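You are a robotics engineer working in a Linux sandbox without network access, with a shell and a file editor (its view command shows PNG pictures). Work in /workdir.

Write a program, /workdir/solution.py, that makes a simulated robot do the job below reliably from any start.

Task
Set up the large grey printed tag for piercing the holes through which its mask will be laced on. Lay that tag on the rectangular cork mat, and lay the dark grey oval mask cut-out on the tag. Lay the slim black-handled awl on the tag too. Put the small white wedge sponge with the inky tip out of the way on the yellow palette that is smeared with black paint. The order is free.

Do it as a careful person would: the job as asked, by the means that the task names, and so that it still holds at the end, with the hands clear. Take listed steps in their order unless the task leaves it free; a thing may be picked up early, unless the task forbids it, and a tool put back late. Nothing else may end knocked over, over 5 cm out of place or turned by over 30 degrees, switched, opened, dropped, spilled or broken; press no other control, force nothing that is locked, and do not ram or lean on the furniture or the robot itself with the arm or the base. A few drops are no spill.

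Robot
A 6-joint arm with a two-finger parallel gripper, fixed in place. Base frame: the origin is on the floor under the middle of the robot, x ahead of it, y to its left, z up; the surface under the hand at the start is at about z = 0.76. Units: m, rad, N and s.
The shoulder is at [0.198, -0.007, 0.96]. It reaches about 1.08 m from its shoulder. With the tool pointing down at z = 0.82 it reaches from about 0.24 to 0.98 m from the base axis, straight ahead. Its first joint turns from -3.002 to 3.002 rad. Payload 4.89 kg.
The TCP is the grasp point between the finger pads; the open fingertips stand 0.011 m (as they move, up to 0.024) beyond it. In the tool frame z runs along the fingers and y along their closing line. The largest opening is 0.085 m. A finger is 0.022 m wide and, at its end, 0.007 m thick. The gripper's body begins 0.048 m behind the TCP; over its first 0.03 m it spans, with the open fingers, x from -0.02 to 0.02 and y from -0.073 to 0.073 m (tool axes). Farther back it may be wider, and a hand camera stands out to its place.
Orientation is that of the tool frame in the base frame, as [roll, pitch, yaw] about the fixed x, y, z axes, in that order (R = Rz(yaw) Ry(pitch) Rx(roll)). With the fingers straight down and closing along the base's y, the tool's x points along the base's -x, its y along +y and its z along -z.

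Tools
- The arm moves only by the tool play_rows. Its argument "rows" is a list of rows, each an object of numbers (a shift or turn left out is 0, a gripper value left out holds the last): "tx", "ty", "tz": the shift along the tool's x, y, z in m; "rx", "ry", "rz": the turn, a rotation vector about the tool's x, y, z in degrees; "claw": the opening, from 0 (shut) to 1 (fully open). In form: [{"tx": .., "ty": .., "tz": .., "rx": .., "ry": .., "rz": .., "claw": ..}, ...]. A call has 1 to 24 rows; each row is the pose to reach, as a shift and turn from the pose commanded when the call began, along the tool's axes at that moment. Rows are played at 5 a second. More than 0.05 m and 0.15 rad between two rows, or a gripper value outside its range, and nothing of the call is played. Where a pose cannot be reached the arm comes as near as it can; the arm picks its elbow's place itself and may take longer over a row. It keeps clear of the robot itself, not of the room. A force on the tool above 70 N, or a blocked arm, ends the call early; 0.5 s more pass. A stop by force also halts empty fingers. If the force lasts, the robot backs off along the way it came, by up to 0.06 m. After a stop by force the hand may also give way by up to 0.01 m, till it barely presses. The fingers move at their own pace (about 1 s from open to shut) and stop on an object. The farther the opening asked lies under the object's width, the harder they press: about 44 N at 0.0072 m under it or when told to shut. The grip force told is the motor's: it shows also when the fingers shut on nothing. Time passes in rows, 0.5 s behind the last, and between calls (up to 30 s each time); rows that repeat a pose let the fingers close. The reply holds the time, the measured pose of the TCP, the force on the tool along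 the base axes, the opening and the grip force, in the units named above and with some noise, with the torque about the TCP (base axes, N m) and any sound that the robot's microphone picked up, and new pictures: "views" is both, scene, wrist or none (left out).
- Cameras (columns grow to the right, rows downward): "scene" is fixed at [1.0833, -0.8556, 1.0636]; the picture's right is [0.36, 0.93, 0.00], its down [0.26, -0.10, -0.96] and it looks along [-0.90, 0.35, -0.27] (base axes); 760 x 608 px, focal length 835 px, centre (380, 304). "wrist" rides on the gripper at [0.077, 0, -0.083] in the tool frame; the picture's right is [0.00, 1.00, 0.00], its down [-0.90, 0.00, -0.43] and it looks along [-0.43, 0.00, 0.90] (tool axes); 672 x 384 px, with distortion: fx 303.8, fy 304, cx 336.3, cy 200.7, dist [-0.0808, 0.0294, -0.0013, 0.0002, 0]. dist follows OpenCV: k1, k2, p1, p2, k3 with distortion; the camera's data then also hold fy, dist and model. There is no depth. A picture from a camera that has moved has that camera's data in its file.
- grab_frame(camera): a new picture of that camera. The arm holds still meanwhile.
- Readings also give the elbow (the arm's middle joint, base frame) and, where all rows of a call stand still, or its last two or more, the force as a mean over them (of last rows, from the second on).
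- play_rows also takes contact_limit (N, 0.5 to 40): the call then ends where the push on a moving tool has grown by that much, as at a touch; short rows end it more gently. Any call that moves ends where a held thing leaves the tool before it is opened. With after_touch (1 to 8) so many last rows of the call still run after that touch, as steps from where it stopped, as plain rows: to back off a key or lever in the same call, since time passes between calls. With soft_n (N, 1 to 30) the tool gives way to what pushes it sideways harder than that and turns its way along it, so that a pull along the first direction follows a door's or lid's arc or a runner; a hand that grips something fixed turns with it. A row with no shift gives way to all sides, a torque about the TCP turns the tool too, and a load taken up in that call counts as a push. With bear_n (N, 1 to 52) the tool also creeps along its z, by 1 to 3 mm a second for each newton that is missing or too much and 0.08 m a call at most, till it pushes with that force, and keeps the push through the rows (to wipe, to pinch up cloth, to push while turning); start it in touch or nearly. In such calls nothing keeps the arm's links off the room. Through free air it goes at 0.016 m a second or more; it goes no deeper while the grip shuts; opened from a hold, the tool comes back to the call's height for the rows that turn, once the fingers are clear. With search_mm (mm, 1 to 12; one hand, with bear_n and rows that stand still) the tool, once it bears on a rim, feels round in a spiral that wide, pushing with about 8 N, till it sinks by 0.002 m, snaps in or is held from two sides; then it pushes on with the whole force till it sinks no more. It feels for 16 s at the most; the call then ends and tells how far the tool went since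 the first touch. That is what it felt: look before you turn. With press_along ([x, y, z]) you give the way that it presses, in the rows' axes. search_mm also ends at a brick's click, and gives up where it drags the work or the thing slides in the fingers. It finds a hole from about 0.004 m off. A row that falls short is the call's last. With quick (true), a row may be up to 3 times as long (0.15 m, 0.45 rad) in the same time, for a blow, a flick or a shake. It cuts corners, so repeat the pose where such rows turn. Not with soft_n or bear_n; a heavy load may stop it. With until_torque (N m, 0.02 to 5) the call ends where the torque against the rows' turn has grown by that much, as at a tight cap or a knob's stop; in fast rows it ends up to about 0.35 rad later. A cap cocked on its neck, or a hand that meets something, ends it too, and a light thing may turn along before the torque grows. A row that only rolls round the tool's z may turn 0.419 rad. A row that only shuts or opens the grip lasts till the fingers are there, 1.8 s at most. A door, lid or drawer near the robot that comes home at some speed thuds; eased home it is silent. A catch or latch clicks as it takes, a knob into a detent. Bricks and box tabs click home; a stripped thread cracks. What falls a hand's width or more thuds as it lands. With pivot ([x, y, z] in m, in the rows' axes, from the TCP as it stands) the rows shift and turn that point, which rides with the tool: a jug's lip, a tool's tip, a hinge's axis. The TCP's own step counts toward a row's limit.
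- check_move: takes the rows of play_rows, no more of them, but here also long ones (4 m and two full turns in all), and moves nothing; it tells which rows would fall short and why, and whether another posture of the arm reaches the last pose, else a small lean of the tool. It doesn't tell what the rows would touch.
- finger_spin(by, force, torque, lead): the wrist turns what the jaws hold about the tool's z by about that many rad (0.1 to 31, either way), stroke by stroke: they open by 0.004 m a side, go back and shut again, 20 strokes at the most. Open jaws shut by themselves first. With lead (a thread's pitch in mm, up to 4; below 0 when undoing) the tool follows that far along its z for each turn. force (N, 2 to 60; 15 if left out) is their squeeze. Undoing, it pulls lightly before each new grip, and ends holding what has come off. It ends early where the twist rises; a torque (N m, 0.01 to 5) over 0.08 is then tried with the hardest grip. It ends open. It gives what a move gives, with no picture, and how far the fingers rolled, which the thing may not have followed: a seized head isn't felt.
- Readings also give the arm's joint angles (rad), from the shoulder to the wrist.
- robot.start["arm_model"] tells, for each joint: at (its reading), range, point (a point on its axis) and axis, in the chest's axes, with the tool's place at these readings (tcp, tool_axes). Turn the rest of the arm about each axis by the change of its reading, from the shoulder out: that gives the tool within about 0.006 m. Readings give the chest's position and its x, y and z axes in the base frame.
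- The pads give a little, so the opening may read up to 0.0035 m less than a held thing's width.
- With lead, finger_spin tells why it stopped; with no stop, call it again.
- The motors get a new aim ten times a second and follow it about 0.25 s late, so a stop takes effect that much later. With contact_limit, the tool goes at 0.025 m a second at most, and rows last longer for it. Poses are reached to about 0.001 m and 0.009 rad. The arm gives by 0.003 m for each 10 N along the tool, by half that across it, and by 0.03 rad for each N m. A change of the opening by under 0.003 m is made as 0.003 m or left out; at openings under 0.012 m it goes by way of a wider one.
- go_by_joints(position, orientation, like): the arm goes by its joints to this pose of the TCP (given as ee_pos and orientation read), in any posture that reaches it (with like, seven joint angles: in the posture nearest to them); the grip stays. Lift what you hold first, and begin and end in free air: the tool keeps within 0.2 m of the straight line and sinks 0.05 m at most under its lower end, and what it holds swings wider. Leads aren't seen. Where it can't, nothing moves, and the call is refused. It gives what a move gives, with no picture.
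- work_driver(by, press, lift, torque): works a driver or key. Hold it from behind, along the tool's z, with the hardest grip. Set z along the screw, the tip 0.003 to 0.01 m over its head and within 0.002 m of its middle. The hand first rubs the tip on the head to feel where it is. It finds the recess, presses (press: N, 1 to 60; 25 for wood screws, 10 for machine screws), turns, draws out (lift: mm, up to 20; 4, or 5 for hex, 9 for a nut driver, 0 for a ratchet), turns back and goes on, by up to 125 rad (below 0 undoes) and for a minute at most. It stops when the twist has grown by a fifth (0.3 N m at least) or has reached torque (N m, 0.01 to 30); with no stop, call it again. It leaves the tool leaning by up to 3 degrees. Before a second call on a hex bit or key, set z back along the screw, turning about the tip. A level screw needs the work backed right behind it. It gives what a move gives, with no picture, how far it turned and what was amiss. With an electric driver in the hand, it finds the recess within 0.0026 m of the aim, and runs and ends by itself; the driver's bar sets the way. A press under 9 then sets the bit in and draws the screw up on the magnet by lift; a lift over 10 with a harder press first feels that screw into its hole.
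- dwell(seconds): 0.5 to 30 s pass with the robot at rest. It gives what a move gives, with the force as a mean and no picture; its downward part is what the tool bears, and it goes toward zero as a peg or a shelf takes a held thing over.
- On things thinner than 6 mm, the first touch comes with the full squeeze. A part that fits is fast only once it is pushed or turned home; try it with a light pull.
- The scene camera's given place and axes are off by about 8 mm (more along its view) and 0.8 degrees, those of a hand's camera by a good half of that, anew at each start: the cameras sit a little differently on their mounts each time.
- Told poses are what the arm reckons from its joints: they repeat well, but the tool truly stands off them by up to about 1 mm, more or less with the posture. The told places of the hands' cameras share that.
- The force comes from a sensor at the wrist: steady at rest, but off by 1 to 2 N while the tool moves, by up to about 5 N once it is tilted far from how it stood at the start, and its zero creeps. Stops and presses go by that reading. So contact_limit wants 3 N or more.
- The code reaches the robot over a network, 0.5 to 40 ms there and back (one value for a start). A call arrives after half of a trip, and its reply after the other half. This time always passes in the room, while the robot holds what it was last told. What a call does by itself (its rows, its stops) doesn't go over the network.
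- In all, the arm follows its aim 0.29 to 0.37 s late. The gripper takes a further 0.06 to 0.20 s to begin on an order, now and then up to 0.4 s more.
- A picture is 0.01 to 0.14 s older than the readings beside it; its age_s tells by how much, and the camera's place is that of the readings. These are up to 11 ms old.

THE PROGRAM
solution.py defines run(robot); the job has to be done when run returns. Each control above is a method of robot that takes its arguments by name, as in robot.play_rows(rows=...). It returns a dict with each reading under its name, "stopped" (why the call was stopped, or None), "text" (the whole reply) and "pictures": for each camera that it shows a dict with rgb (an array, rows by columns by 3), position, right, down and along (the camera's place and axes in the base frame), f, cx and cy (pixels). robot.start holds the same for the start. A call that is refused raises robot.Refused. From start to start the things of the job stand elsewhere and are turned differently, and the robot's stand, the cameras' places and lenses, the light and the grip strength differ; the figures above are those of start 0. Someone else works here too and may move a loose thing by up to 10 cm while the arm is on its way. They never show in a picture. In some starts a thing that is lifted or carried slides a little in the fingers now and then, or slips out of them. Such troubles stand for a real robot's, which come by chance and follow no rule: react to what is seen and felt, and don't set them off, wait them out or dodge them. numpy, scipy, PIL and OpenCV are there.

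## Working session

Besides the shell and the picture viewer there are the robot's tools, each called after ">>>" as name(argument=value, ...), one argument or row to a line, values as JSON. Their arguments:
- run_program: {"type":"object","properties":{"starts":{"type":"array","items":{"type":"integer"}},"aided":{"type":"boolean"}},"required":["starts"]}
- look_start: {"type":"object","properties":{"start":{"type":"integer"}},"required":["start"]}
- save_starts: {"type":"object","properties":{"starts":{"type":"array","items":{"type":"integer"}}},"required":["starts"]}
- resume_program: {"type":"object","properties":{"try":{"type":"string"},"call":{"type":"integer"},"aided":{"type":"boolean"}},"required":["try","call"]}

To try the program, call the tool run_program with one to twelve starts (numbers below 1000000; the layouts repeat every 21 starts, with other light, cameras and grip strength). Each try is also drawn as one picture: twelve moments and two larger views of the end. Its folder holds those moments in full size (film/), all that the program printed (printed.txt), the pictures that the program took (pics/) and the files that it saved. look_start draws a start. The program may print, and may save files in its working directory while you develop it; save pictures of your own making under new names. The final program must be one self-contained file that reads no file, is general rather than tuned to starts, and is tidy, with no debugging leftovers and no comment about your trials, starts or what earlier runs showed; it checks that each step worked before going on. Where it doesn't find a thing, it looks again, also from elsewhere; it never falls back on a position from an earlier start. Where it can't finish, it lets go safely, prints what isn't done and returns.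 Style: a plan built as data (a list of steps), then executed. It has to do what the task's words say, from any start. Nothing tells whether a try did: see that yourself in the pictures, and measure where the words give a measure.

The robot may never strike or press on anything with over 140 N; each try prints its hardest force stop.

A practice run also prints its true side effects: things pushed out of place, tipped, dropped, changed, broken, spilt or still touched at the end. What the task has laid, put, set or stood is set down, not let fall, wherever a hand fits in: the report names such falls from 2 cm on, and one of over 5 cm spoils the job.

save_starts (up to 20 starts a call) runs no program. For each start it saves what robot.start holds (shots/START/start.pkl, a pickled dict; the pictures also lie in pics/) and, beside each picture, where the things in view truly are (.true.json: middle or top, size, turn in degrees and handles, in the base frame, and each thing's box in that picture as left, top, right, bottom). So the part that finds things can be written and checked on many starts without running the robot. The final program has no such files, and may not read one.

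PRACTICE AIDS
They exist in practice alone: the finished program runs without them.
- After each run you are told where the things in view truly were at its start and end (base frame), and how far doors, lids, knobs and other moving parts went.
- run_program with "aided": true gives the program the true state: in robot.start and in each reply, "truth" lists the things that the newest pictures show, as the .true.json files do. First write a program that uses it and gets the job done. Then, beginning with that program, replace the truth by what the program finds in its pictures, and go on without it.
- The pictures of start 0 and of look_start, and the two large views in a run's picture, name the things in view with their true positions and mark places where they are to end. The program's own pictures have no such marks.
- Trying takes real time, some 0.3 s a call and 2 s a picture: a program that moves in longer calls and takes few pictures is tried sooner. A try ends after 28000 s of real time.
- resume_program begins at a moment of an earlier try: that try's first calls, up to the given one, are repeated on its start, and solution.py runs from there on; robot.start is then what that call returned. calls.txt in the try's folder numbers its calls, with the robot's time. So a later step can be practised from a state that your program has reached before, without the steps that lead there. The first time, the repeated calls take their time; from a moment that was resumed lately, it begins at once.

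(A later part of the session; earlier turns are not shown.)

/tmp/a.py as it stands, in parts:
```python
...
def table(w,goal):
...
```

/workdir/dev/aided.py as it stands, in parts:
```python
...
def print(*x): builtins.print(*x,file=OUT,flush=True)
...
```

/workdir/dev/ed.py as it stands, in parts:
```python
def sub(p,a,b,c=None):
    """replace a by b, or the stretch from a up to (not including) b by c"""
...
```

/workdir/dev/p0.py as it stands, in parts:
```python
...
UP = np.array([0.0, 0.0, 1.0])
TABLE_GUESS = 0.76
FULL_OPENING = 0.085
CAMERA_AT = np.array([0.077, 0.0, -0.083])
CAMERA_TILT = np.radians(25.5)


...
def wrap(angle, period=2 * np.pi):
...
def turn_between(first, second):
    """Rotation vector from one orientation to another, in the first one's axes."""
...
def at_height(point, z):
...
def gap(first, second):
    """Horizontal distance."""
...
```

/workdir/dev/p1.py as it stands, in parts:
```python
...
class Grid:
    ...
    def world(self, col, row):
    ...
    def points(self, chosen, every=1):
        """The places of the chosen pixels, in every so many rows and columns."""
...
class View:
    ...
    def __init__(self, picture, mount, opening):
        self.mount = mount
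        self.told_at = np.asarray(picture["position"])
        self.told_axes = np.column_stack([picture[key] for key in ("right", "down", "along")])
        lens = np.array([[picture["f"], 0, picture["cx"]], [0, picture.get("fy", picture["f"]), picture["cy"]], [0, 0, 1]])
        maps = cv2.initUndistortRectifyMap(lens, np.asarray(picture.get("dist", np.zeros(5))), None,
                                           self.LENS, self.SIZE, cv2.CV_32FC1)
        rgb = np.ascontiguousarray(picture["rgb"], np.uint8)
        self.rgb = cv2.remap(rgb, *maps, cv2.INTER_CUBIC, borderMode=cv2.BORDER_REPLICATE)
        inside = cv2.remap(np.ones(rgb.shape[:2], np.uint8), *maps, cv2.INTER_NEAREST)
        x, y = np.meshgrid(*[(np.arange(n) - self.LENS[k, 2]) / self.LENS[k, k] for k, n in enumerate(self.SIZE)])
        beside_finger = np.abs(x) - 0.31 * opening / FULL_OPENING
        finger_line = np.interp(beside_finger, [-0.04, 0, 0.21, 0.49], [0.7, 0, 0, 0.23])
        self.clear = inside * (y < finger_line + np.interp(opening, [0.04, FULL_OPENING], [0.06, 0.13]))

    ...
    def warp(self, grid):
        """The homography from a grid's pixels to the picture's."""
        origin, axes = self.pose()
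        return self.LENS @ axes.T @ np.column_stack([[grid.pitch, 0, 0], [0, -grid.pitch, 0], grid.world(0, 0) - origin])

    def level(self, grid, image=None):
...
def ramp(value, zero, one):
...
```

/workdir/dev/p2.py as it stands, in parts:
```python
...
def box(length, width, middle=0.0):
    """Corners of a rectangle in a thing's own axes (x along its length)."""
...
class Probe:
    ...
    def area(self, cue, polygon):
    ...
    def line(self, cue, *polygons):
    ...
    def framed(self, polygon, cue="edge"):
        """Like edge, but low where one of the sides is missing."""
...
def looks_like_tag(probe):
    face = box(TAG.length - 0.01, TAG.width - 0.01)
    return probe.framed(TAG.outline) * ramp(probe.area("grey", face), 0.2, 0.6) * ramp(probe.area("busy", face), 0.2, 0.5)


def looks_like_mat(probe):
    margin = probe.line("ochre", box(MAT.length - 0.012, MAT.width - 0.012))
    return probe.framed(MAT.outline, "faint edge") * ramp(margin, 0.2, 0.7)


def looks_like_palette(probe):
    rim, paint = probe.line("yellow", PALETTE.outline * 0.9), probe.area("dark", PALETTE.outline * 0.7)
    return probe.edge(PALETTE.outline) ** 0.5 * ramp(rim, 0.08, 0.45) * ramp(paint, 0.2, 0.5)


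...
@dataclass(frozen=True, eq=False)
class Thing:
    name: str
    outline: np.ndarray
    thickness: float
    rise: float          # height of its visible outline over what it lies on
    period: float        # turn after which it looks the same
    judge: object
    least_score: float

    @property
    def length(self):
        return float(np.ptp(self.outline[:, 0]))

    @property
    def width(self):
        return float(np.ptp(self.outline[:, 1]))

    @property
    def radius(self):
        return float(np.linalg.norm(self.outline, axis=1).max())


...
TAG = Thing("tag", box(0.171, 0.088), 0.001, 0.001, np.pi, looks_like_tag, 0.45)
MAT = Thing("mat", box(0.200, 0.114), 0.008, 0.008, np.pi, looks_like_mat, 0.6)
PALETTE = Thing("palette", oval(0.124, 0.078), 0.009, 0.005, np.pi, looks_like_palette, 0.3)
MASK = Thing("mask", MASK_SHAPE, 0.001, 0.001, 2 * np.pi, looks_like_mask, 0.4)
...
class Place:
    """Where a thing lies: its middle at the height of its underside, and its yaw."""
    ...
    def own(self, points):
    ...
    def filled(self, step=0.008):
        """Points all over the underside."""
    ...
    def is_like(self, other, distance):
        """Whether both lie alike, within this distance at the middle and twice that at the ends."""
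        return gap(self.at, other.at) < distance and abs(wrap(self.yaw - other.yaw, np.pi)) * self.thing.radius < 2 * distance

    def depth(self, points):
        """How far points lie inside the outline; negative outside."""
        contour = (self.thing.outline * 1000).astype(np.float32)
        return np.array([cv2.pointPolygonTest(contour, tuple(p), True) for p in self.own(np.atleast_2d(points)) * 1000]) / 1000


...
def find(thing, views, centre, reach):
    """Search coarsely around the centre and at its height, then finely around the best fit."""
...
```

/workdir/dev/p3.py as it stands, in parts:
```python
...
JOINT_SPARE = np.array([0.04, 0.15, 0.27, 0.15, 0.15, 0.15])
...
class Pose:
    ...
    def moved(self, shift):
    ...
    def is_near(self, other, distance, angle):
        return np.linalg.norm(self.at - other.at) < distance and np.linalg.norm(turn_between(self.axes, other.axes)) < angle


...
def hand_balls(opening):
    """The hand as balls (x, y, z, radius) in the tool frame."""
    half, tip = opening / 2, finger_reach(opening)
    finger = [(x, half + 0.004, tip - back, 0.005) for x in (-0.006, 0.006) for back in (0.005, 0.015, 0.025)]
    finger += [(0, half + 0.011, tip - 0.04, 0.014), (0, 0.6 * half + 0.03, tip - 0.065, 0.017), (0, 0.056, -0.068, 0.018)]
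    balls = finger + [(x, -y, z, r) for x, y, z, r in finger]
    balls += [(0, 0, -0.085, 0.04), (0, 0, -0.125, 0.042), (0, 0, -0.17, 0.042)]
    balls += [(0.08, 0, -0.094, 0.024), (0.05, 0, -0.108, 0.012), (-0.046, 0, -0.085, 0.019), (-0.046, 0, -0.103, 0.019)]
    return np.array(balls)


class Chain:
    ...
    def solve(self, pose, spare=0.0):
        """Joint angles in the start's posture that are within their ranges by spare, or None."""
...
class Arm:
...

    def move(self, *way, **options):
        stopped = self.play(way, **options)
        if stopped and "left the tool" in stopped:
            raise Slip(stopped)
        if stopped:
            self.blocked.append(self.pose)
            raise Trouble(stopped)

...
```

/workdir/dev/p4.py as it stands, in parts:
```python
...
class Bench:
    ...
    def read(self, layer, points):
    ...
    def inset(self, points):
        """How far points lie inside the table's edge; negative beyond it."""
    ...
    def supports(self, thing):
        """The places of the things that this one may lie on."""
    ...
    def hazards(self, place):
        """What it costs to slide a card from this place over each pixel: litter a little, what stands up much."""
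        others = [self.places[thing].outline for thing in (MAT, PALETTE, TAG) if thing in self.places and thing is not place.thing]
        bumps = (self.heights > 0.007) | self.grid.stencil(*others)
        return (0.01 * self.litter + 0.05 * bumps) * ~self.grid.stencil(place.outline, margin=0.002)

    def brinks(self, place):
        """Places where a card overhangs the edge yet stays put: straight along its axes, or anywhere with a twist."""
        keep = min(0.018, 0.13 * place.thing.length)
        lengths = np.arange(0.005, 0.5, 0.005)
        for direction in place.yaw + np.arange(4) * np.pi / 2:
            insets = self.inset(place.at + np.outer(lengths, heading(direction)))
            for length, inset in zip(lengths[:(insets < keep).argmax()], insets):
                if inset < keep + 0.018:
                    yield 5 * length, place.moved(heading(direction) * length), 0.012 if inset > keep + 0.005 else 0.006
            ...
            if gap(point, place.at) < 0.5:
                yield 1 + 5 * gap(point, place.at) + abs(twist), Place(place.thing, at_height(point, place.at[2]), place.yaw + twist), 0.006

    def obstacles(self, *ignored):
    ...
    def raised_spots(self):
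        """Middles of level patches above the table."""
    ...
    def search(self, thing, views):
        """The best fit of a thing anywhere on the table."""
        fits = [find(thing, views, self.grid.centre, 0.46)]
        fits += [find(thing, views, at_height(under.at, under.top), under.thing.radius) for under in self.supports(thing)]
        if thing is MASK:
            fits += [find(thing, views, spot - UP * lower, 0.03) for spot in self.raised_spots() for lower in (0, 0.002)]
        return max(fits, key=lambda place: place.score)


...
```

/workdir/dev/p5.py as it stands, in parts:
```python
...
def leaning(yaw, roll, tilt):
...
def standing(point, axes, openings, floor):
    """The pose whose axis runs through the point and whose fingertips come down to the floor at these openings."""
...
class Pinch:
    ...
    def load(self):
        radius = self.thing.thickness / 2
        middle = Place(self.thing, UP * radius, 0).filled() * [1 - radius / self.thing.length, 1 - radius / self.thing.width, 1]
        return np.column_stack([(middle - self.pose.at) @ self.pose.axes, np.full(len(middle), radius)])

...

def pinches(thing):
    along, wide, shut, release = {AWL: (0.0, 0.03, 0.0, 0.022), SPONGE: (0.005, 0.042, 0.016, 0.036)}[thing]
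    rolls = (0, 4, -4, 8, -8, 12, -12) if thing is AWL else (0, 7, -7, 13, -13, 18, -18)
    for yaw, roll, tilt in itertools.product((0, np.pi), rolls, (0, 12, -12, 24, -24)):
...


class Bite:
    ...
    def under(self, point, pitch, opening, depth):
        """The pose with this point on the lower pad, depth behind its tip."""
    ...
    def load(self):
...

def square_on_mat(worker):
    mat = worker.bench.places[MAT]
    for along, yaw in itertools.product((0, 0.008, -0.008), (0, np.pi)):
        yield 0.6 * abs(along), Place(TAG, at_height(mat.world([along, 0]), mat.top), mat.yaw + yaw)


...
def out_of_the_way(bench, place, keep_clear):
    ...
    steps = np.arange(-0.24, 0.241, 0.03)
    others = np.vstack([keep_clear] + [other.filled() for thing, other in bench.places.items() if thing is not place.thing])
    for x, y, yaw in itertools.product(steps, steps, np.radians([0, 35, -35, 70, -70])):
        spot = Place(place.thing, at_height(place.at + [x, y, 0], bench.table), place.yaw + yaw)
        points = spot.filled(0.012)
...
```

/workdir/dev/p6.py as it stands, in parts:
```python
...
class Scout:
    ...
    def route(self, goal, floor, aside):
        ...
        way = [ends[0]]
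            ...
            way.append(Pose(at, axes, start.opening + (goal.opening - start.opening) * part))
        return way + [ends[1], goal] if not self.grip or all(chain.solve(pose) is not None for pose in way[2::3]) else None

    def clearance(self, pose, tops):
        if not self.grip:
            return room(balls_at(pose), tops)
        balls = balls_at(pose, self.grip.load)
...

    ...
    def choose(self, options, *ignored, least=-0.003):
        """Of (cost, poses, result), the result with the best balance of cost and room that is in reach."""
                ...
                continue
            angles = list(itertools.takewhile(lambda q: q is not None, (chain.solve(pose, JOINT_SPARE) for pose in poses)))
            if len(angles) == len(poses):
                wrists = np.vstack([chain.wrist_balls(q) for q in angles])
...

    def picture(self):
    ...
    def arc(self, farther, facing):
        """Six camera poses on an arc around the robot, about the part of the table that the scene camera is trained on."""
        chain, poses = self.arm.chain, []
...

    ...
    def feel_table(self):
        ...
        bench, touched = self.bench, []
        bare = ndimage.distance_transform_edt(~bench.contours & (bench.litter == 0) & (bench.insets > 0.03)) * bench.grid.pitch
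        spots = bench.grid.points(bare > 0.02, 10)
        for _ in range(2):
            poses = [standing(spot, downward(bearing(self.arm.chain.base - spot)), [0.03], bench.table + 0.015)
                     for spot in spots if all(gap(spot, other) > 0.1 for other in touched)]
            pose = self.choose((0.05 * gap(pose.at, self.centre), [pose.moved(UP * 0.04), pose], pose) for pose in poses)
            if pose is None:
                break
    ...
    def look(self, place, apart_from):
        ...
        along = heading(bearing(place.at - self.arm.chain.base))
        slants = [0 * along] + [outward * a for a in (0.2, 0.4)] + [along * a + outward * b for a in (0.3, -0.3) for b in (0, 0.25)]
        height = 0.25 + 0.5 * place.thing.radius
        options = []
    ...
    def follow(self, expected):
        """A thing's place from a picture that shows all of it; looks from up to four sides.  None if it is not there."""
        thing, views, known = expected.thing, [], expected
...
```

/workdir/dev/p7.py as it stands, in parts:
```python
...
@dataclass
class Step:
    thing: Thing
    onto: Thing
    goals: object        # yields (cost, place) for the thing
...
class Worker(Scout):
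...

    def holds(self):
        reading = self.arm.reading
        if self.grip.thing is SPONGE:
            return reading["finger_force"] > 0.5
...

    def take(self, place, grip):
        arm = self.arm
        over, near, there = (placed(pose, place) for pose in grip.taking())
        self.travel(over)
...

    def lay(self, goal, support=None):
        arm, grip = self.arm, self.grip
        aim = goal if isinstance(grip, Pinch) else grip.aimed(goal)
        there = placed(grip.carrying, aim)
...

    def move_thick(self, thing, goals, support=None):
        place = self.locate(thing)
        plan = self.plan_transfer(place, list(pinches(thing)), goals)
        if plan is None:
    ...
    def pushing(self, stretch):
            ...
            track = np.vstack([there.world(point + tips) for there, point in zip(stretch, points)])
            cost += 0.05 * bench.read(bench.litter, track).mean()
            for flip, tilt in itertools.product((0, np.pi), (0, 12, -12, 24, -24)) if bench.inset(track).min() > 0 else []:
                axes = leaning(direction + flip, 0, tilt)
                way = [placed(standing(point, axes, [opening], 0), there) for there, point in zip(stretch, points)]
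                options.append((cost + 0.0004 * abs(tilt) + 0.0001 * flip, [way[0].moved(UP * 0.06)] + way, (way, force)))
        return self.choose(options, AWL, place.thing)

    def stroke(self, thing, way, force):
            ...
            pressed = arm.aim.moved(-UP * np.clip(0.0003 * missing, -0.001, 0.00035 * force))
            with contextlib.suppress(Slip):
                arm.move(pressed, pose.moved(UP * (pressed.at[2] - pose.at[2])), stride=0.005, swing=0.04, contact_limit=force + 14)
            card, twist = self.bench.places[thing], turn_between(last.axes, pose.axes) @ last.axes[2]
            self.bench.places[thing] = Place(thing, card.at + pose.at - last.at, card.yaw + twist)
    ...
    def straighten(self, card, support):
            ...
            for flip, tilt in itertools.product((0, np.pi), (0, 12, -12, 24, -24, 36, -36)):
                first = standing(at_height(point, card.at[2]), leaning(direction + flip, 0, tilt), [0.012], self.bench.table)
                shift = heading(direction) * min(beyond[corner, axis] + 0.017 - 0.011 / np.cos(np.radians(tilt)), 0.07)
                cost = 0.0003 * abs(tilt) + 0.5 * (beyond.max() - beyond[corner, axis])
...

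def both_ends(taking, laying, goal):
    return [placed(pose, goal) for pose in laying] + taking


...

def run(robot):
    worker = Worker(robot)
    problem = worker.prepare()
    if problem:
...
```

```bash
cd /workdir; cat > /tmp/e.py <<'E'
exec(open('/workdir/dev/ed.py').read())
sub('p0.py',"CAMERA_TILT = np.radians(25.5)\n","")
sub('p0.py',"TABLE_GUESS = 0.76\n","TABLE_GUESS = 0.76       # refined by touch\n")
sub('p1.py','''        lens = np.array([[picture["f"], 0, picture["cx"]], [0, picture.get("fy", picture["f"]), picture["cy"]], [0, 0, 1]])
''','''        fx, fy = picture["f"], picture.get("fy", picture["f"])
        lens = np.array([[fx, 0, picture["cx"]], [0, fy, picture["cy"]], [0, 0, 1]])
''')
sub('p1.py','''        return self.LENS @ axes.T @ np.column_stack([[grid.pitch, 0, 0], [0, -grid.pitch, 0], grid.world(0, 0) - origin])
''','''        plane = np.column_stack([[grid.pitch, 0, 0], [0, -grid.pitch, 0], grid.world(0, 0) - origin])
        return self.LENS @ axes.T @ plane
''')
sub('p2.py','''    face = box(TAG.length - 0.01, TAG.width - 0.01)
    return probe.framed(TAG.outline) * ramp(probe.area("grey", face), 0.2, 0.6) * ramp(probe.area("busy", face), 0.2, 0.5)
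''','''    """A grey rectangle full of print."""
    face = box(TAG.length - 0.01, TAG.width - 0.01)
    grey, busy = probe.area("grey", face), probe.area("busy", face)
    return probe.framed(TAG.outline) * ramp(grey, 0.2, 0.6) * ramp(busy, 0.2, 0.5)
''')
sub('p2.py','''def looks_like_mat(probe):
''','''def looks_like_mat(probe):
    """A rectangle with a margin of cork."""
''')
sub('p2.py','''def looks_like_palette(probe):
''','''def looks_like_palette(probe):
    """A yellow oval with dark paint in its middle."""
''')
sub('p2.py','''        return gap(self.at, other.at) < distance and abs(wrap(self.yaw - other.yaw, np.pi)) * self.thing.radius < 2 * distance
''','''        swing = abs(wrap(self.yaw - other.yaw, np.pi)) * self.thing.radius
        return gap(self.at, other.at) < distance and swing < 2 * distance
''')
sub('p2.py','''        contour = (self.thing.outline * 1000).astype(np.float32)
        return np.array([cv2.pointPolygonTest(contour, tuple(p), True) for p in self.own(np.atleast_2d(points)) * 1000]) / 1000
''','''        contour, points = (self.thing.outline * 1000).astype(np.float32), self.own(np.atleast_2d(points)) * 1000
        return np.array([cv2.pointPolygonTest(contour, tuple(point), True) for point in points]) / 1000
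''')
sub('p2.py','''class Thing:
''','''class Thing:
    """A thing of the job: its shape, and the judge that scores how well a spot in the pictures resembles it."""
''')
sub('p3.py','''        return np.linalg.norm(self.at - other.at) < distance and np.linalg.norm(turn_between(self.axes, other.axes)) < angle
''','''        shift, rotation = self.at - other.at, turn_between(self.axes, other.axes)
        return np.linalg.norm(shift) < distance and np.linalg.norm(rotation) < angle
''')
sub('p3.py','''    finger += [(0, half + 0.011, tip - 0.04, 0.014), (0, 0.6 * half + 0.03, tip - 0.065, 0.017), (0, 0.056, -0.068, 0.018)]
''','''    finger += [(0, half + 0.011, tip - 0.04, 0.014), (0, 0.6 * half + 0.03, tip - 0.065, 0.017),
               (0, 0.056, -0.068, 0.018)]
''')
sub('p3.py','''    balls += [(0.08, 0, -0.094, 0.024), (0.05, 0, -0.108, 0.012), (-0.046, 0, -0.085, 0.019), (-0.046, 0, -0.103, 0.019)]
''','''    balls += [(0.08, 0, -0.094, 0.024), (0.05, 0, -0.108, 0.012)]
    balls += [(-0.046, 0, -0.085, 0.019), (-0.046, 0, -0.103, 0.019)]
''')
sub('p3.py','''    def move(self, *way, **options):
''','''    def move(self, *way, **options):
        """Like play, but an early stop is trouble."""
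''')
sub('p4.py','''        others = [self.places[thing].outline for thing in (MAT, PALETTE, TAG) if thing in self.places and thing is not place.thing]
''','''        others = [other.outline for thing, other in self.places.items()
                  if thing in (MAT, PALETTE, TAG) and thing is not place.thing]
''')
sub('p4.py','''        """Places where a card overhangs the edge yet stays put: straight along its axes, or anywhere with a twist."""
''','''        """Places where a card overhangs the edge yet stays put: straight along its axes, or anywhere with a twist.

        Yields the effort of getting there, the place, and the margin that the fingers are to keep from the table.
        """
''')
sub('p4.py','''                yield 1 + 5 * gap(point, place.at) + abs(twist), Place(place.thing, at_height(point, place.at[2]), place.yaw + twist), 0.006
''','''                brink = Place(place.thing, at_height(point, place.at[2]), place.yaw + twist)
                yield 1 + 5 * gap(point, place.at) + abs(twist), brink, 0.006
''')
sub('p4.py','''        fits = [find(thing, views, self.grid.centre, 0.46)]
''','''        return max(fits, key=lambda place: place.score)''','''        regions = [(self.grid.centre, 0.46)]
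        regions += [(at_height(under.at, under.top), under.thing.radius) for under in self.supports(thing)]
        if thing is MASK:
            regions += [(spot - UP * lower, 0.03) for spot in self.raised_spots() for lower in (0, 0.002)]
        fits = [find(thing, views, centre, reach) for centre, reach in regions]
''')
sub('p5.py','''        middle = Place(self.thing, UP * radius, 0).filled() * [1 - radius / self.thing.length, 1 - radius / self.thing.width, 1]
''','''        inward = [1 - radius / self.thing.length, 1 - radius / self.thing.width, 1]
        middle = Place(self.thing, UP * radius, 0).filled() * inward
''')
sub('p5.py','''    others = np.vstack([keep_clear] + [other.filled() for thing, other in bench.places.items() if thing is not place.thing])
''','''    others = [other.filled() for thing, other in bench.places.items() if thing is not place.thing]
    others = np.vstack([keep_clear] + others)
''')
sub('p5.py','''def pinches(thing):
''','''def pinches(thing):
    """The grips on the awl or the sponge, upright and leaning; the sponge is squeezed only a little."""
''')
sub('p5.py','''def square_on_mat(worker):
''','''def square_on_mat(worker):
    """Places for the tag on the mat's middle, with their sides in line."""
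''')
sub('p6.py','''        return way + [ends[1], goal] if not self.grip or all(chain.solve(pose) is not None for pose in way[2::3]) else None
''','''        if self.grip and any(chain.solve(pose) is None for pose in way[2::3]):
            return None
        return way + [ends[1], goal]
''')
sub('p6.py','''            angles = list(itertools.takewhile(lambda q: q is not None, (chain.solve(pose, JOINT_SPARE) for pose in poses)))
''','''            solutions = (chain.solve(pose, JOINT_SPARE) for pose in poses)
            angles = list(itertools.takewhile(lambda q: q is not None, solutions))
''')
sub('p6.py','''"""Six camera poses on an arc around the robot, about the part of the table that the scene camera is trained on."""''','''"""Six camera poses on an arc around the robot, about the part of the table that the scene camera faces."""''')
sub('p6.py','''        bare = ndimage.distance_transform_edt(~bench.contours & (bench.litter == 0) & (bench.insets > 0.03)) * bench.grid.pitch
        spots = bench.grid.points(bare > 0.02, 10)
''','''        bare = ~bench.contours & (bench.litter == 0) & (bench.insets > 0.03)
        spots = bench.grid.points(ndimage.distance_transform_edt(bare) * bench.grid.pitch > 0.02, 10)
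''')
sub('p6.py','''            pose = self.choose((0.05 * gap(pose.at, self.centre), [pose.moved(UP * 0.04), pose], pose) for pose in poses)
''','''            options = [(0.05 * gap(pose.at, self.centre), [pose.moved(UP * 0.04), pose], pose) for pose in poses]
            pose = self.choose(options)
''')
sub('p6.py','''        slants = [0 * along] + [outward * a for a in (0.2, 0.4)] + [along * a + outward * b for a in (0.3, -0.3) for b in (0, 0.25)]
''','''        slants = [outward * b for b in (0, 0.2, 0.4)]
        slants += [along * a + outward * b for a in (0.3, -0.3) for b in (0, 0.25)]
''')
sub('p6.py','''"""A thing's place from a picture that shows all of it; looks from up to four sides.  None if it is not there."""''','''"""A thing's place from a picture that shows all of it; looks from up to four sides.  None if it is gone."""''')
sub('p6.py','''    def clearance(self, pose, tops):
''','''    def clearance(self, pose, tops):
        """The least room around the hand and its load."""
''')
sub('p7.py','''            cost += 0.05 * bench.read(bench.litter, track).mean()
            for flip, tilt in itertools.product((0, np.pi), (0, 12, -12, 24, -24)) if bench.inset(track).min() > 0 else []:
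''','''            if bench.inset(track).min() <= 0:
                continue
            cost += 0.05 * bench.read(bench.litter, track).mean()
            for flip, tilt in itertools.product((0, np.pi), (0, 12, -12, 24, -24)):
''')
sub('p7.py','''                options.append((cost + 0.0004 * abs(tilt) + 0.0001 * flip, [way[0].moved(UP * 0.06)] + way, (way, force)))
''','''                poses = [way[0].moved(UP * 0.06)] + way
                options.append((cost + 0.0004 * abs(tilt) + 0.0001 * flip, poses, (way, force)))
''')
sub('p7.py','''            with contextlib.suppress(Slip):
                arm.move(pressed, pose.moved(UP * (pressed.at[2] - pose.at[2])), stride=0.005, swing=0.04, contact_limit=force + 14)
''','''            onward = pose.moved(UP * (pressed.at[2] - pose.at[2]))
            with contextlib.suppress(Slip):
                arm.move(pressed, onward, stride=0.005, swing=0.04, contact_limit=force + 14)
''')
sub('p7.py','''                first = standing(at_height(point, card.at[2]), leaning(direction + flip, 0, tilt), [0.012], self.bench.table)
''','''                axes = leaning(direction + flip, 0, tilt)
                first = standing(at_height(point, card.at[2]), axes, [0.012], self.bench.table)
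''')
sub('p7.py','''    def holds(self):
''','''    def holds(self):
        """The soft sponge is told by the grip force, the others by the opening."""
''')
sub('p7.py','''    def take(self, place, grip):
''','''    def take(self, place, grip):
        """Grip the thing, lift it a little, and check that it has come along."""
''')
sub('p7.py','''    def lay(self, goal, support=None):
''','''    def lay(self, goal, support=None):
        """Carry the load to the goal, lower it until it touches, and let go."""
''')
sub('p7.py','''    def move_thick(self, thing, goals, support=None):
''','''    def move_thick(self, thing, goals, support=None):
        """The awl and the sponge are pinched from above."""
''')
sub('p7.py','''class Step:
''','''class Step:
    """Lay one thing on another."""
''')
sub('p7.py','''def both_ends(taking, laying, goal):
''','''def both_ends(taking, laying, goal):
    """All poses of a transfer that have to be free and in reach."""
''')
sub('p7.py','''def run(robot):
''','''def run(robot):
    """Do the plan's steps, then go through them once more to see that each still holds."""
''')
E
python3 /tmp/e.py; ./build.sh final; awk 'length>120' solution.py; grep -n "dev\b\|dev(\|EXCL\|why" solution.py; ./build.sh
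```

```text
1620 solution.py
671:        """Go through the poses; returns why the robot stopped early, or None."""
1680 solution.py
```

>>> run_program(
  starts=[158,159,160,161,162,163,164,165],
  aided=true,
)

```text
start 158: the program ran to its end; ended at 435 s after 163 calls; force stops 0; side effects: none; picture: runs/037_start158/film.png
truly, at the start (base frame, m): printed tag middle [0.526, -0.552, 0.761], turned -137.0 degrees; cork piercing mat top [0.771, -0.65, 0.768], turned -135.0 degrees; mask cut-out middle [0.53, -0.7, 0.804], turned -135.0 degrees; awl middle [0.287, -0.574, 0.767], turned -116.0 degrees; wedge sponge middle [0.336, -0.623, 0.767]; paint palette middle [0.406, -0.796, 0.765], turned -135.0 degrees; ink roller middle [0.147, -0.682, 0.77], turned -135.0 degrees; rubber roller middle [0.179, -0.714, 0.777], turned to -0.0 degrees (shut 0.0, open 360.0); computer mouse middle [0.212, -0.796, 0.773], turned -135.0 degrees; coffee mug middle [0.329, -0.747, 0.81], turned -127.0 degrees; plastic cup middle [0.289, -0.856, 0.797], turned -135.0 degrees; plastic spatula middle [0.345, -0.801, 0.764], turned -135.0 degrees; marker pen middle [0.077, -0.938, 0.769], turned 35.0 degrees; short eyelash yarn middle [0.433, -0.664, 0.761]; brown paint bottle middle [-0.141, -0.566, 0.599], turned -45.0 degrees; cyan paint bottle middle [-0.08, -0.632, 0.567], turned 39.0 degrees
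truly, at the end (base frame, m): printed tag middle [0.774, -0.659, 0.769], turned -48.0 degrees; cork piercing mat top [0.773, -0.65, 0.768], turned -135.0 degrees; mask cut-out middle [0.79, -0.666, 0.77], turned -77.0 degrees; awl middle [0.745, -0.641, 0.776], turned -139.0 degrees; wedge sponge middle [0.409, -0.787, 0.775]; paint palette middle [0.406, -0.796, 0.765], turned -135.0 degrees; coffee mug middle [0.329, -0.747, 0.81], turned -127.0 degrees; plastic spatula middle [0.345, -0.801, 0.764], turned -135.0 degrees; plastic cup middle [0.289, -0.856, 0.797], turned -135.0 degrees; rinse jar middle [0.351, -0.894, 0.813], turned -135.0 degrees; plastic card middle [0.398, -0.823, 0.767], turned -135.0 degrees; long eyelash yarn middle [0.444, -0.768, 0.761]; cord offcut middle [0.445, -0.736, 0.761]; short eyelash yarn middle [0.433, -0.664, 0.761]; computer mouse middle [0.212, -0.796, 0.773], turned -135.0 degrees; thread spool middle [0.528, -0.698, 0.782], turned -135.0 degrees
truly, parts that move: rubber roller turns from 0 (shut) to 360 (open) degrees: -0 at the start, -0 to -0 on the way, -0 at the end; binder clip handle turns from 0 (shut) to 32 (open) degrees: -0 at the start, -0 to -0 on the way, -0 at the end; punch lever turns from 0 (shut) to 24 (open) degrees: -0 at the start, -0 to -0 on the way, -0 at the end; punch pin slides from 0 (shut) to 6 (open) mm: -0 at the start, -0 to -0 on the way, -0 at the end

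start 159: the program ran to its end; ended at 447 s after 166 calls; force stops 0; side effects: none; picture: runs/037_start159/film.png
truly, at the start (base frame, m): printed tag middle [0.42, -0.517, 0.761], turned -137.0 degrees; cork piercing mat top [0.665, -0.615, 0.768], turned -135.0 degrees; mask cut-out middle [0.424, -0.665, 0.804], turned -135.0 degrees; awl middle [0.272, -0.498, 0.767], turned 114.0 degrees; wedge sponge middle [0.23, -0.588, 0.767]; paint palette middle [0.3, -0.761, 0.765], turned -135.0 degrees; gel plate middle [0.735, -0.212, 0.766], turned -135.0 degrees; glue stick cap middle [0.849, -0.141, 0.84], turned -135.0 degrees; rubber stamp middle [0.778, -0.071, 0.799], turned -45.0 degrees; painted sheet middle [0.537, -0.284, 0.76], its own corners [[0.517, -0.165, 0.76], [0.418, -0.264, 0.76], [0.558, -0.404, 0.761], [0.657, -0.305, 0.76]], 100% lying open; glue stick middle [0.849, -0.141, 0.803], turned -135.0 degrees; small glue bottle middle [0.639, -0.368, 0.768], turned -66.0 degrees; elastic offcut middle [0.607, -0.367, 0.761]; leaf stencil middle [0.52, -0.366, 0.761], its own corners [[0.53, -0.233, 0.761], [0.413, -0.285, 0.761], [0.509, -0.499, 0.76], [0.626, -0.447, 0.761]], 100% lying open; lid middle [0.648, -0.454, 0.818], turned 15.0 degrees; shallow paint pot middle [0.645, -0.405, 0.768], turned -135.0 degrees
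truly, at the end (base frame, m): printed tag middle [0.669, -0.616, 0.769], turned -44.0 degrees; cork piercing mat top [0.665, -0.615, 0.768], turned -135.0 degrees; mask cut-out middle [0.673, -0.631, 0.77], turned 136.0 degrees; awl middle [0.654, -0.588, 0.776], turned 46.0 degrees; wedge sponge middle [0.303, -0.751, 0.775]; paint palette middle [0.3, -0.761, 0.765], turned -135.0 degrees; coffee mug middle [0.223, -0.712, 0.81], turned -127.0 degrees; plastic spatula middle [0.238, -0.765, 0.764], turned -135.0 degrees; plastic cup middle [0.183, -0.821, 0.797], turned -135.0 degrees; rinse jar middle [0.245, -0.859, 0.813], turned -135.0 degrees; plastic card middle [0.292, -0.788, 0.767], turned -135.0 degrees; long eyelash yarn middle [0.338, -0.733, 0.761]; cord offcut middle [0.339, -0.701, 0.761]; short eyelash yarn middle [0.327, -0.628, 0.761]; computer mouse middle [0.106, -0.76, 0.773], turned -135.0 degrees; thread spool middle [0.422, -0.662, 0.782], turned -135.0 degrees
truly, parts that move: rubber roller turns from 0 (shut) to 360 (open) degrees: -0 at the start, -0 to -0 on the way, -0 at the end; punch lever turns from 0 (shut) to 24 (open) degrees: -0 at the start, -0 to -0 on the way, -0 at the end; binder clip handle turns from 0 (shut) to 32 (open) degrees: -0 at the start, -0 to -0 on the way, -0 at the end; ink pad lid turns from 0 (shut) to 180 (open) degrees: 180 at the start, 180 to 180 on the way, 180 at the end; water spray trigger turns from 0 (shut) to 20 (open) degrees: -0 at the start, -0 to -0 on the way, -0 at the end; punch pin slides from 0 (shut) to 6 (open) mm: -0 at the start, -0 to -0 on the way, -0 at the end

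start 160: the program ran to its end; ended at 389 s after 144 calls; force stops 0; side effects: none; picture: runs/037_start160/film.png
truly, at the start (base frame, m): printed tag middle [0.49, -0.517, 0.761], turned -137.0 degrees; cork piercing mat top [0.735, -0.615, 0.768], turned -135.0 degrees; mask cut-out middle [0.495, -0.665, 0.804], turned -135.0 degrees; awl middle [0.258, -0.486, 0.767], turned -44.0 degrees; wedge sponge middle [0.301, -0.588, 0.767]; paint palette middle [0.371, -0.761, 0.765], turned -135.0 degrees; leaf stencil middle [0.59, -0.366, 0.761], its own corners [[0.6, -0.233, 0.761], [0.484, -0.285, 0.761], [0.58, -0.499, 0.76], [0.697, -0.447, 0.761]], 100% lying open; painted sheet middle [0.608, -0.284, 0.76], its own corners [[0.588, -0.165, 0.76], [0.489, -0.264, 0.76], [0.629, -0.404, 0.761], [0.728, -0.305, 0.76]], 100% lying open; lid middle [0.718, -0.454, 0.818], turned 15.0 degrees; brick stencil middle [0.668, -0.444, 0.76], its own corners [[0.668, -0.37, 0.76], [0.617, -0.391, 0.76], [0.669, -0.519, 0.76], [0.72, -0.498, 0.76]], 100% lying open; small glue bottle middle [0.709, -0.368, 0.768], turned -66.0 degrees; medium jar middle [0.718, -0.454, 0.79], turned 15.0 degrees; shallow paint pot middle [0.716, -0.405, 0.768], turned -135.0 degrees; short eyelash yarn middle [0.398, -0.628, 0.761]; thread spool middle [0.495, -0.665, 0.782], turned -135.0 degrees
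truly, at the end (base frame, m): printed tag middle [0.739, -0.616, 0.769], turned -44.0 degrees; cork piercing mat top [0.736, -0.616, 0.768], turned -135.0 degrees; mask cut-out middle [0.753, -0.621, 0.77], turned -59.0 degrees; awl middle [0.725, -0.587, 0.776], turned 46.0 degrees; wedge sponge middle [0.368, -0.75, 0.775]; paint palette middle [0.371, -0.761, 0.765], turned -135.0 degrees; coffee mug middle [0.293, -0.712, 0.81], turned -127.0 degrees; plastic spatula middle [0.309, -0.765, 0.764], turned -135.0 degrees; plastic cup middle [0.253, -0.821, 0.797], turned -135.0 degrees; rinse jar middle [0.315, -0.859, 0.813], turned -135.0 degrees; plastic card middle [0.363, -0.788, 0.767], turned -135.0 degrees; long eyelash yarn middle [0.408, -0.733, 0.761]; cord offcut middle [0.41, -0.701, 0.761]; short eyelash yarn middle [0.398, -0.628, 0.761]; computer mouse middle [0.176, -0.76, 0.773], turned -135.0 degrees; thread spool middle [0.492, -0.662, 0.782], turned -135.0 degrees
truly, parts that move: rubber roller turns from 0 (shut) to 360 (open) degrees: -0 at the start, -0 to -0 on the way, -0 at the end; punch lever turns from 0 (shut) to 24 (open) degrees: -0 at the start, -0 to -0 on the way, -0 at the end

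start 161: the program ran to its end; ended at 464 s after 168 calls; force stops 0; side effects: none; picture: runs/037_start161/film.png
truly, at the start (base frame, m): printed tag middle [0.42, -0.517, 0.761], turned -137.0 degrees; cork piercing mat top [0.665, -0.615, 0.768], turned -135.0 degrees; mask cut-out middle [0.424, -0.665, 0.804], turned -135.0 degrees; awl middle [0.18, -0.483, 0.767], turned -108.0 degrees; wedge sponge middle [0.23, -0.588, 0.767]; paint palette middle [0.3, -0.761, 0.765], turned -135.0 degrees; rubber roller middle [0.073, -0.679, 0.777], turned to -0.0 degrees (shut 0.0, open 360.0); coffee mug middle [0.223, -0.712, 0.81], turned -127.0 degrees; ink roller middle [0.041, -0.647, 0.77], turned -135.0 degrees; computer mouse middle [0.106, -0.76, 0.773], turned -135.0 degrees; plastic cup middle [0.183, -0.821, 0.797], turned -135.0 degrees; plastic spatula middle [0.238, -0.765, 0.764], turned -135.0 degrees; rinse jar middle [0.245, -0.859, 0.813], turned -135.0 degrees; short eyelash yarn middle [0.327, -0.628, 0.761]; plastic card middle [0.292, -0.788, 0.767], turned -135.0 degrees; cord offcut middle [0.339, -0.701, 0.761]
truly, at the end (base frame, m): printed tag middle [0.669, -0.619, 0.769], turned -46.0 degrees; cork piercing mat top [0.665, -0.615, 0.768], turned -135.0 degrees; mask cut-out middle [0.673, -0.633, 0.77], turned 134.0 degrees; awl middle [0.642, -0.604, 0.776], turned -137.0 degrees; wedge sponge middle [0.303, -0.752, 0.775]; paint palette middle [0.3, -0.761, 0.765], turned -135.0 degrees; coffee mug middle [0.223, -0.712, 0.81], turned -127.0 degrees; plastic spatula middle [0.238, -0.765, 0.764], turned -135.0 degrees; plastic cup middle [0.183, -0.821, 0.797], turned -135.0 degrees; plastic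 card middle [0.292, -0.788, 0.767], turned -135.0 degrees; rinse jar middle [0.245, -0.859, 0.813], turned -135.0 degrees; long eyelash yarn middle [0.338, -0.733, 0.761]; cord offcut middle [0.339, -0.701, 0.761]; short eyelash yarn middle [0.327, -0.628, 0.761]; computer mouse middle [0.106, -0.76, 0.773], turned -135.0 degrees; thread spool middle [0.421, -0.662, 0.782], turned -135.0 degrees
truly, parts that move: rubber roller turns from 0 (shut) to 360 (open) degrees: -0 at the start, -0 to -0 on the way, -0 at the end; punch lever turns from 0 (shut) to 24 (open) degrees: -0 at the start, -0 to -0 on the way, -0 at the end; punch pin slides from 0 (shut) to 6 (open) mm: -0 at the start, -0 to -0 on the way, -0 at the end

start 162: the program ran to its end; ended at 462 s after 166 calls; force stops 0; side effects: none; picture: runs/037_start162/film.png
truly, at the start (base frame, m): printed tag middle [0.491, -0.588, 0.761], turned -137.0 degrees; cork piercing mat top [0.736, -0.686, 0.768], turned -135.0 degrees; mask cut-out middle [0.495, -0.735, 0.804], turned -135.0 degrees; awl middle [0.19, -0.608, 0.767], turned -157.0 degrees; wedge sponge middle [0.301, -0.659, 0.767]; paint palette middle [0.371, -0.832, 0.765], turned -135.0 degrees; leaf stencil middle [0.59, -0.437, 0.761], its own corners [[0.6, -0.303, 0.761], [0.484, -0.356, 0.761], [0.58, -0.57, 0.76], [0.697, -0.518, 0.761]], 100% lying open; painted sheet middle [0.608, -0.355, 0.76], its own corners [[0.588, -0.235, 0.76], [0.489, -0.334, 0.76], [0.629, -0.474, 0.761], [0.728, -0.375, 0.76]], 100% lying open; short eyelash yarn middle [0.398, -0.699, 0.761]; elastic offcut middle [0.678, -0.438, 0.761]; coffee mug middle [0.293, -0.783, 0.81], turned -127.0 degrees; brick stencil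 middle [0.668, -0.515, 0.76], its own corners [[0.668, -0.441, 0.76], [0.617, -0.461, 0.76], [0.669, -0.589, 0.76], [0.72, -0.569, 0.76]], 100% lying open; thread spool middle [0.495, -0.735, 0.782], turned -135.0 degrees; small glue bottle middle [0.709, -0.438, 0.768], turned -66.0 degrees; cord offcut middle [0.41, -0.772, 0.761]; lid middle [0.718, -0.525, 0.818], turned 15.0 degrees
truly, at the end (base frame, m): printed tag middle [0.736, -0.691, 0.769], turned -44.0 degrees; cork piercing mat top [0.736, -0.686, 0.768], turned -135.0 degrees; mask cut-out middle [0.743, -0.706, 0.77], turned 166.0 degrees; awl middle [0.706, -0.675, 0.776], turned -134.0 degrees; wedge sponge middle [0.365, -0.825, 0.775]; paint palette middle [0.371, -0.832, 0.765], turned -135.0 degrees; coffee mug middle [0.293, -0.783, 0.81], turned -127.0 degrees; plastic spatula middle [0.309, -0.836, 0.764], turned -135.0 degrees; plastic cup middle [0.253, -0.892, 0.797], turned -135.0 degrees; rinse jar middle [0.316, -0.93, 0.813], turned -135.0 degrees; plastic card middle [0.363, -0.858, 0.767], turned -135.0 degrees; long eyelash yarn middle [0.408, -0.803, 0.761]; cord offcut middle [0.41, -0.772, 0.761]; short eyelash yarn middle [0.398, -0.699, 0.761]; computer mouse middle [0.177, -0.831, 0.773], turned -135.0 degrees; thread spool middle [0.493, -0.733, 0.782], turned -135.0 degrees
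truly, parts that move: rubber roller turns from 0 (shut) to 360 (open) degrees: -0 at the start, -0 to -0 on the way, -0 at the end; binder clip handle turns from 0 (shut) to 32 (open) degrees: -0 at the start, -0 to -0 on the way, -0 at the end; punch lever turns from 0 (shut) to 24 (open) degrees: -0 at the start, -0 to -0 on the way, -0 at the end

start 163: the program ran to its end; ended at 409 s after 151 calls; force stops 0; side effects: none; picture: runs/037_start163/film.png
truly, at the start (base frame, m): printed tag middle [0.491, -0.446, 0.761], turned -137.0 degrees; cork piercing mat top [0.735, -0.544, 0.768], turned -135.0 degrees; mask cut-out middle [0.495, -0.594, 0.804], turned -135.0 degrees; awl middle [0.207, -0.419, 0.767], turned -146.0 degrees; wedge sponge middle [0.301, -0.517, 0.767]; paint palette middle [0.371, -0.69, 0.765], turned -135.0 degrees; ink roller middle [0.112, -0.576, 0.77], turned -135.0 degrees; rubber roller middle [0.144, -0.608, 0.777], turned to -0.0 degrees (shut 0.0, open 360.0); computer mouse middle [0.177, -0.69, 0.773], turned -135.0 degrees; marker pen middle [0.041, -0.832, 0.769], turned 35.0 degrees; coffee mug middle [0.293, -0.641, 0.81], turned -127.0 degrees; marker pen cap middle [0.07, -0.872, 0.769], turned 35.0 degrees; plastic cup middle [0.253, -0.75, 0.797], turned -135.0 degrees; cup of creamer middle [0.17, -0.863, 0.788], turned -135.0 degrees; plastic spatula middle [0.309, -0.695, 0.764], turned -135.0 degrees; brown paint bottle middle [-0.177, -0.46, 0.599], turned -45.0 degrees
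truly, at the end (base frame, m): printed tag middle [0.738, -0.545, 0.769], turned -45.0 degrees; cork piercing mat top [0.736, -0.545, 0.768], turned -135.0 degrees; mask cut-out middle [0.753, -0.55, 0.77], turned -59.0 degrees; awl middle [0.71, -0.532, 0.776], turned -135.0 degrees; wedge sponge middle [0.376, -0.68, 0.775]; paint palette middle [0.371, -0.69, 0.765], turned -135.0 degrees; coffee mug middle [0.293, -0.641, 0.81], turned -127.0 degrees; plastic card middle [0.363, -0.717, 0.767], turned -135.0 degrees; plastic spatula middle [0.309, -0.695, 0.764], turned -135.0 degrees; cord offcut middle [0.41, -0.63, 0.761]; long eyelash yarn middle [0.408, -0.662, 0.761]; rinse jar middle [0.316, -0.788, 0.813], turned -135.0 degrees; plastic cup middle [0.253, -0.75, 0.797], turned -135.0 degrees; short eyelash yarn middle [0.398, -0.557, 0.761]; thread spool middle [0.493, -0.592, 0.782], turned -135.0 degrees; computer mouse middle [0.177, -0.69, 0.773], turned -135.0 degrees
truly, parts that move: rubber roller turns from 0 (shut) to 360 (open) degrees: -0 at the start, -0 to -0 on the way, -0 at the end; punch lever turns from 0 (shut) to 24 (open) degrees: -0 at the start, -0 to -0 on the way, -0 at the end; binder clip handle turns from 0 (shut) to 32 (open) degrees: -0 at the start, -0 to -0 on the way, -0 at the end; punch pin slides from 0 (shut) to 6 (open) mm: -0 at the start, -0 to -0 on the way, -0 at the end

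start 164: the program ran to its end; ended at 568 s after 211 calls; force stops 0; side effects: none; picture: runs/037_start164/film.png
truly, at the start (base frame, m): printed tag middle [0.42, -0.517, 0.761], turned -137.0 degrees; cork piercing mat top [0.665, -0.615, 0.768], turned -135.0 degrees; mask cut-out middle [0.424, -0.665, 0.804], turned -135.0 degrees; awl middle [0.205, -0.512, 0.767], turned 134.0 degrees; wedge sponge middle [0.23, -0.588, 0.767]; paint palette middle [0.3, -0.761, 0.765], turned -135.0 degrees; ink roller middle [0.041, -0.647, 0.77], turned -135.0 degrees; rubber roller middle [0.073, -0.679, 0.777], turned to -0.0 degrees (shut 0.0, open 360.0); coffee mug middle [0.223, -0.712, 0.81], turned -127.0 degrees; computer mouse middle [0.106, -0.76, 0.773], turned -135.0 degrees; short eyelash yarn middle [0.327, -0.628, 0.761]; plastic spatula middle [0.238, -0.765, 0.764], turned -135.0 degrees; plastic cup middle [0.183, -0.821, 0.797], turned -135.0 degrees
truly, at the end (base frame, m): printed tag middle [0.666, -0.618, 0.769], turned -44.0 degrees; cork piercing mat top [0.665, -0.615, 0.768], turned -135.0 degrees; mask cut-out middle [0.67, -0.633, 0.77], turned 135.0 degrees; awl middle [0.649, -0.591, 0.776], turned 46.0 degrees; wedge sponge middle [0.307, -0.751, 0.775]; paint palette middle [0.3, -0.761, 0.765], turned -135.0 degrees; coffee mug middle [0.223, -0.712, 0.81], turned -127.0 degrees; plastic spatula middle [0.238, -0.765, 0.764], turned -135.0 degrees; plastic cup middle [0.183, -0.821, 0.797], turned -135.0 degrees; plastic card middle [0.292, -0.788, 0.767], turned -135.0 degrees; rinse jar middle [0.245, -0.859, 0.813], turned -135.0 degrees; long eyelash yarn middle [0.338, -0.733, 0.761]; cord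 offcut middle [0.339, -0.701, 0.761]; short eyelash yarn middle [0.327, -0.628, 0.761]; computer mouse middle [0.106, -0.76, 0.773], turned -135.0 degrees; thread spool middle [0.421, -0.662, 0.782], turned -135.0 degrees
truly, parts that move: rubber roller turns from 0 (shut) to 360 (open) degrees: -0 at the start, -0 to -0 on the way, -0 at the end; punch pin slides from 0 (shut) to 6 (open) mm: -0 at the start, -0 to -0 on the way, -0 at the end; punch lever turns from 0 (shut) to 24 (open) degrees: -0 at the start, -0 to -0 on the way, -0 at the end; binder clip handle turns from 0 (shut) to 32 (open) degrees: -0 at the start, -0 to -0 on the way, -0 at the end

start 165: the program ran to its end; ended at 396 s after 146 calls; force stops 0; side effects: none; picture: runs/037_start165/film.png
truly, at the start (base frame, m): printed tag middle [0.455, -0.482, 0.761], turned -137.0 degrees; cork piercing mat top [0.7, -0.58, 0.768], turned -135.0 degrees; mask cut-out middle [0.46, -0.629, 0.804], turned -135.0 degrees; awl middle [0.192, -0.471, 0.767], turned 87.0 degrees; wedge sponge middle [0.265, -0.553, 0.767]; paint palette middle [0.336, -0.725, 0.765], turned -135.0 degrees; leaf stencil middle [0.555, -0.331, 0.761], its own corners [[0.565, -0.197, 0.761], [0.448, -0.25, 0.761], [0.545, -0.464, 0.76], [0.661, -0.412, 0.761]], 100% lying open; short eyelash yarn middle [0.362, -0.593, 0.761]; painted sheet middle [0.573, -0.249, 0.76], its own corners [[0.552, -0.129, 0.76], [0.453, -0.228, 0.76], [0.593, -0.368, 0.761], [0.692, -0.269, 0.76]], 100% lying open; thread spool middle [0.46, -0.629, 0.782], turned -135.0 degrees; brick stencil middle [0.633, -0.409, 0.76], its own corners [[0.633, -0.335, 0.76], [0.582, -0.355, 0.76], [0.633, -0.483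, 0.76], [0.684, -0.463, 0.76]], 100% lying open; coffee mug middle [0.258, -0.677, 0.81], turned -127.0 degrees; lid middle [0.683, -0.419, 0.818], turned 15.0 degrees; cord offcut middle [0.374, -0.666, 0.761]; small glue bottle middle [0.674, -0.332, 0.768], turned -66.0 degrees; medium jar middle [0.683, -0.419, 0.79], turned 15.0 degrees
truly, at the end (base frame, m): printed tag middle [0.705, -0.582, 0.769], turned -43.0 degrees; cork piercing mat top [0.701, -0.581, 0.768], turned -135.0 degrees; mask cut-out middle [0.722, -0.586, 0.77], turned -58.0 degrees; awl middle [0.691, -0.554, 0.776], turned 47.0 degrees; wedge sponge middle [0.33, -0.716, 0.775]; paint palette middle [0.336, -0.725, 0.765], turned -135.0 degrees; coffee mug middle [0.258, -0.677, 0.81], turned -127.0 degrees; plastic spatula middle [0.274, -0.73, 0.764], turned -135.0 degrees; plastic cup middle [0.218, -0.786, 0.797], turned -135.0 degrees; plastic card middle [0.328, -0.752, 0.767], turned -135.0 degrees; rinse jar middle [0.28, -0.823, 0.813], turned -135.0 degrees; long eyelash yarn middle [0.373, -0.697, 0.761]; cord offcut middle [0.374, -0.666, 0.761]; short eyelash yarn middle [0.362, -0.593, 0.761]; computer mouse middle [0.141, -0.725, 0.773], turned -135.0 degrees; thread spool middle [0.457, -0.627, 0.782], turned -135.0 degrees
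truly, parts that move: rubber roller turns from 0 (shut) to 360 (open) degrees: -0 at the start, -0 to -0 on the way, -0 at the end; punch lever turns from 0 (shut) to 24 (open) degrees: -0 at the start, -0 to -0 on the way, -0 at the end; binder clip handle turns from 0 (shut) to 32 (open) degrees: -0 at the start, -0 to -0 on the way, -0 at the end; punch pin slides from 0 (shut) to 6 (open) mm: -0 at the start, -0 to -0 on the way, -0 at the end
```

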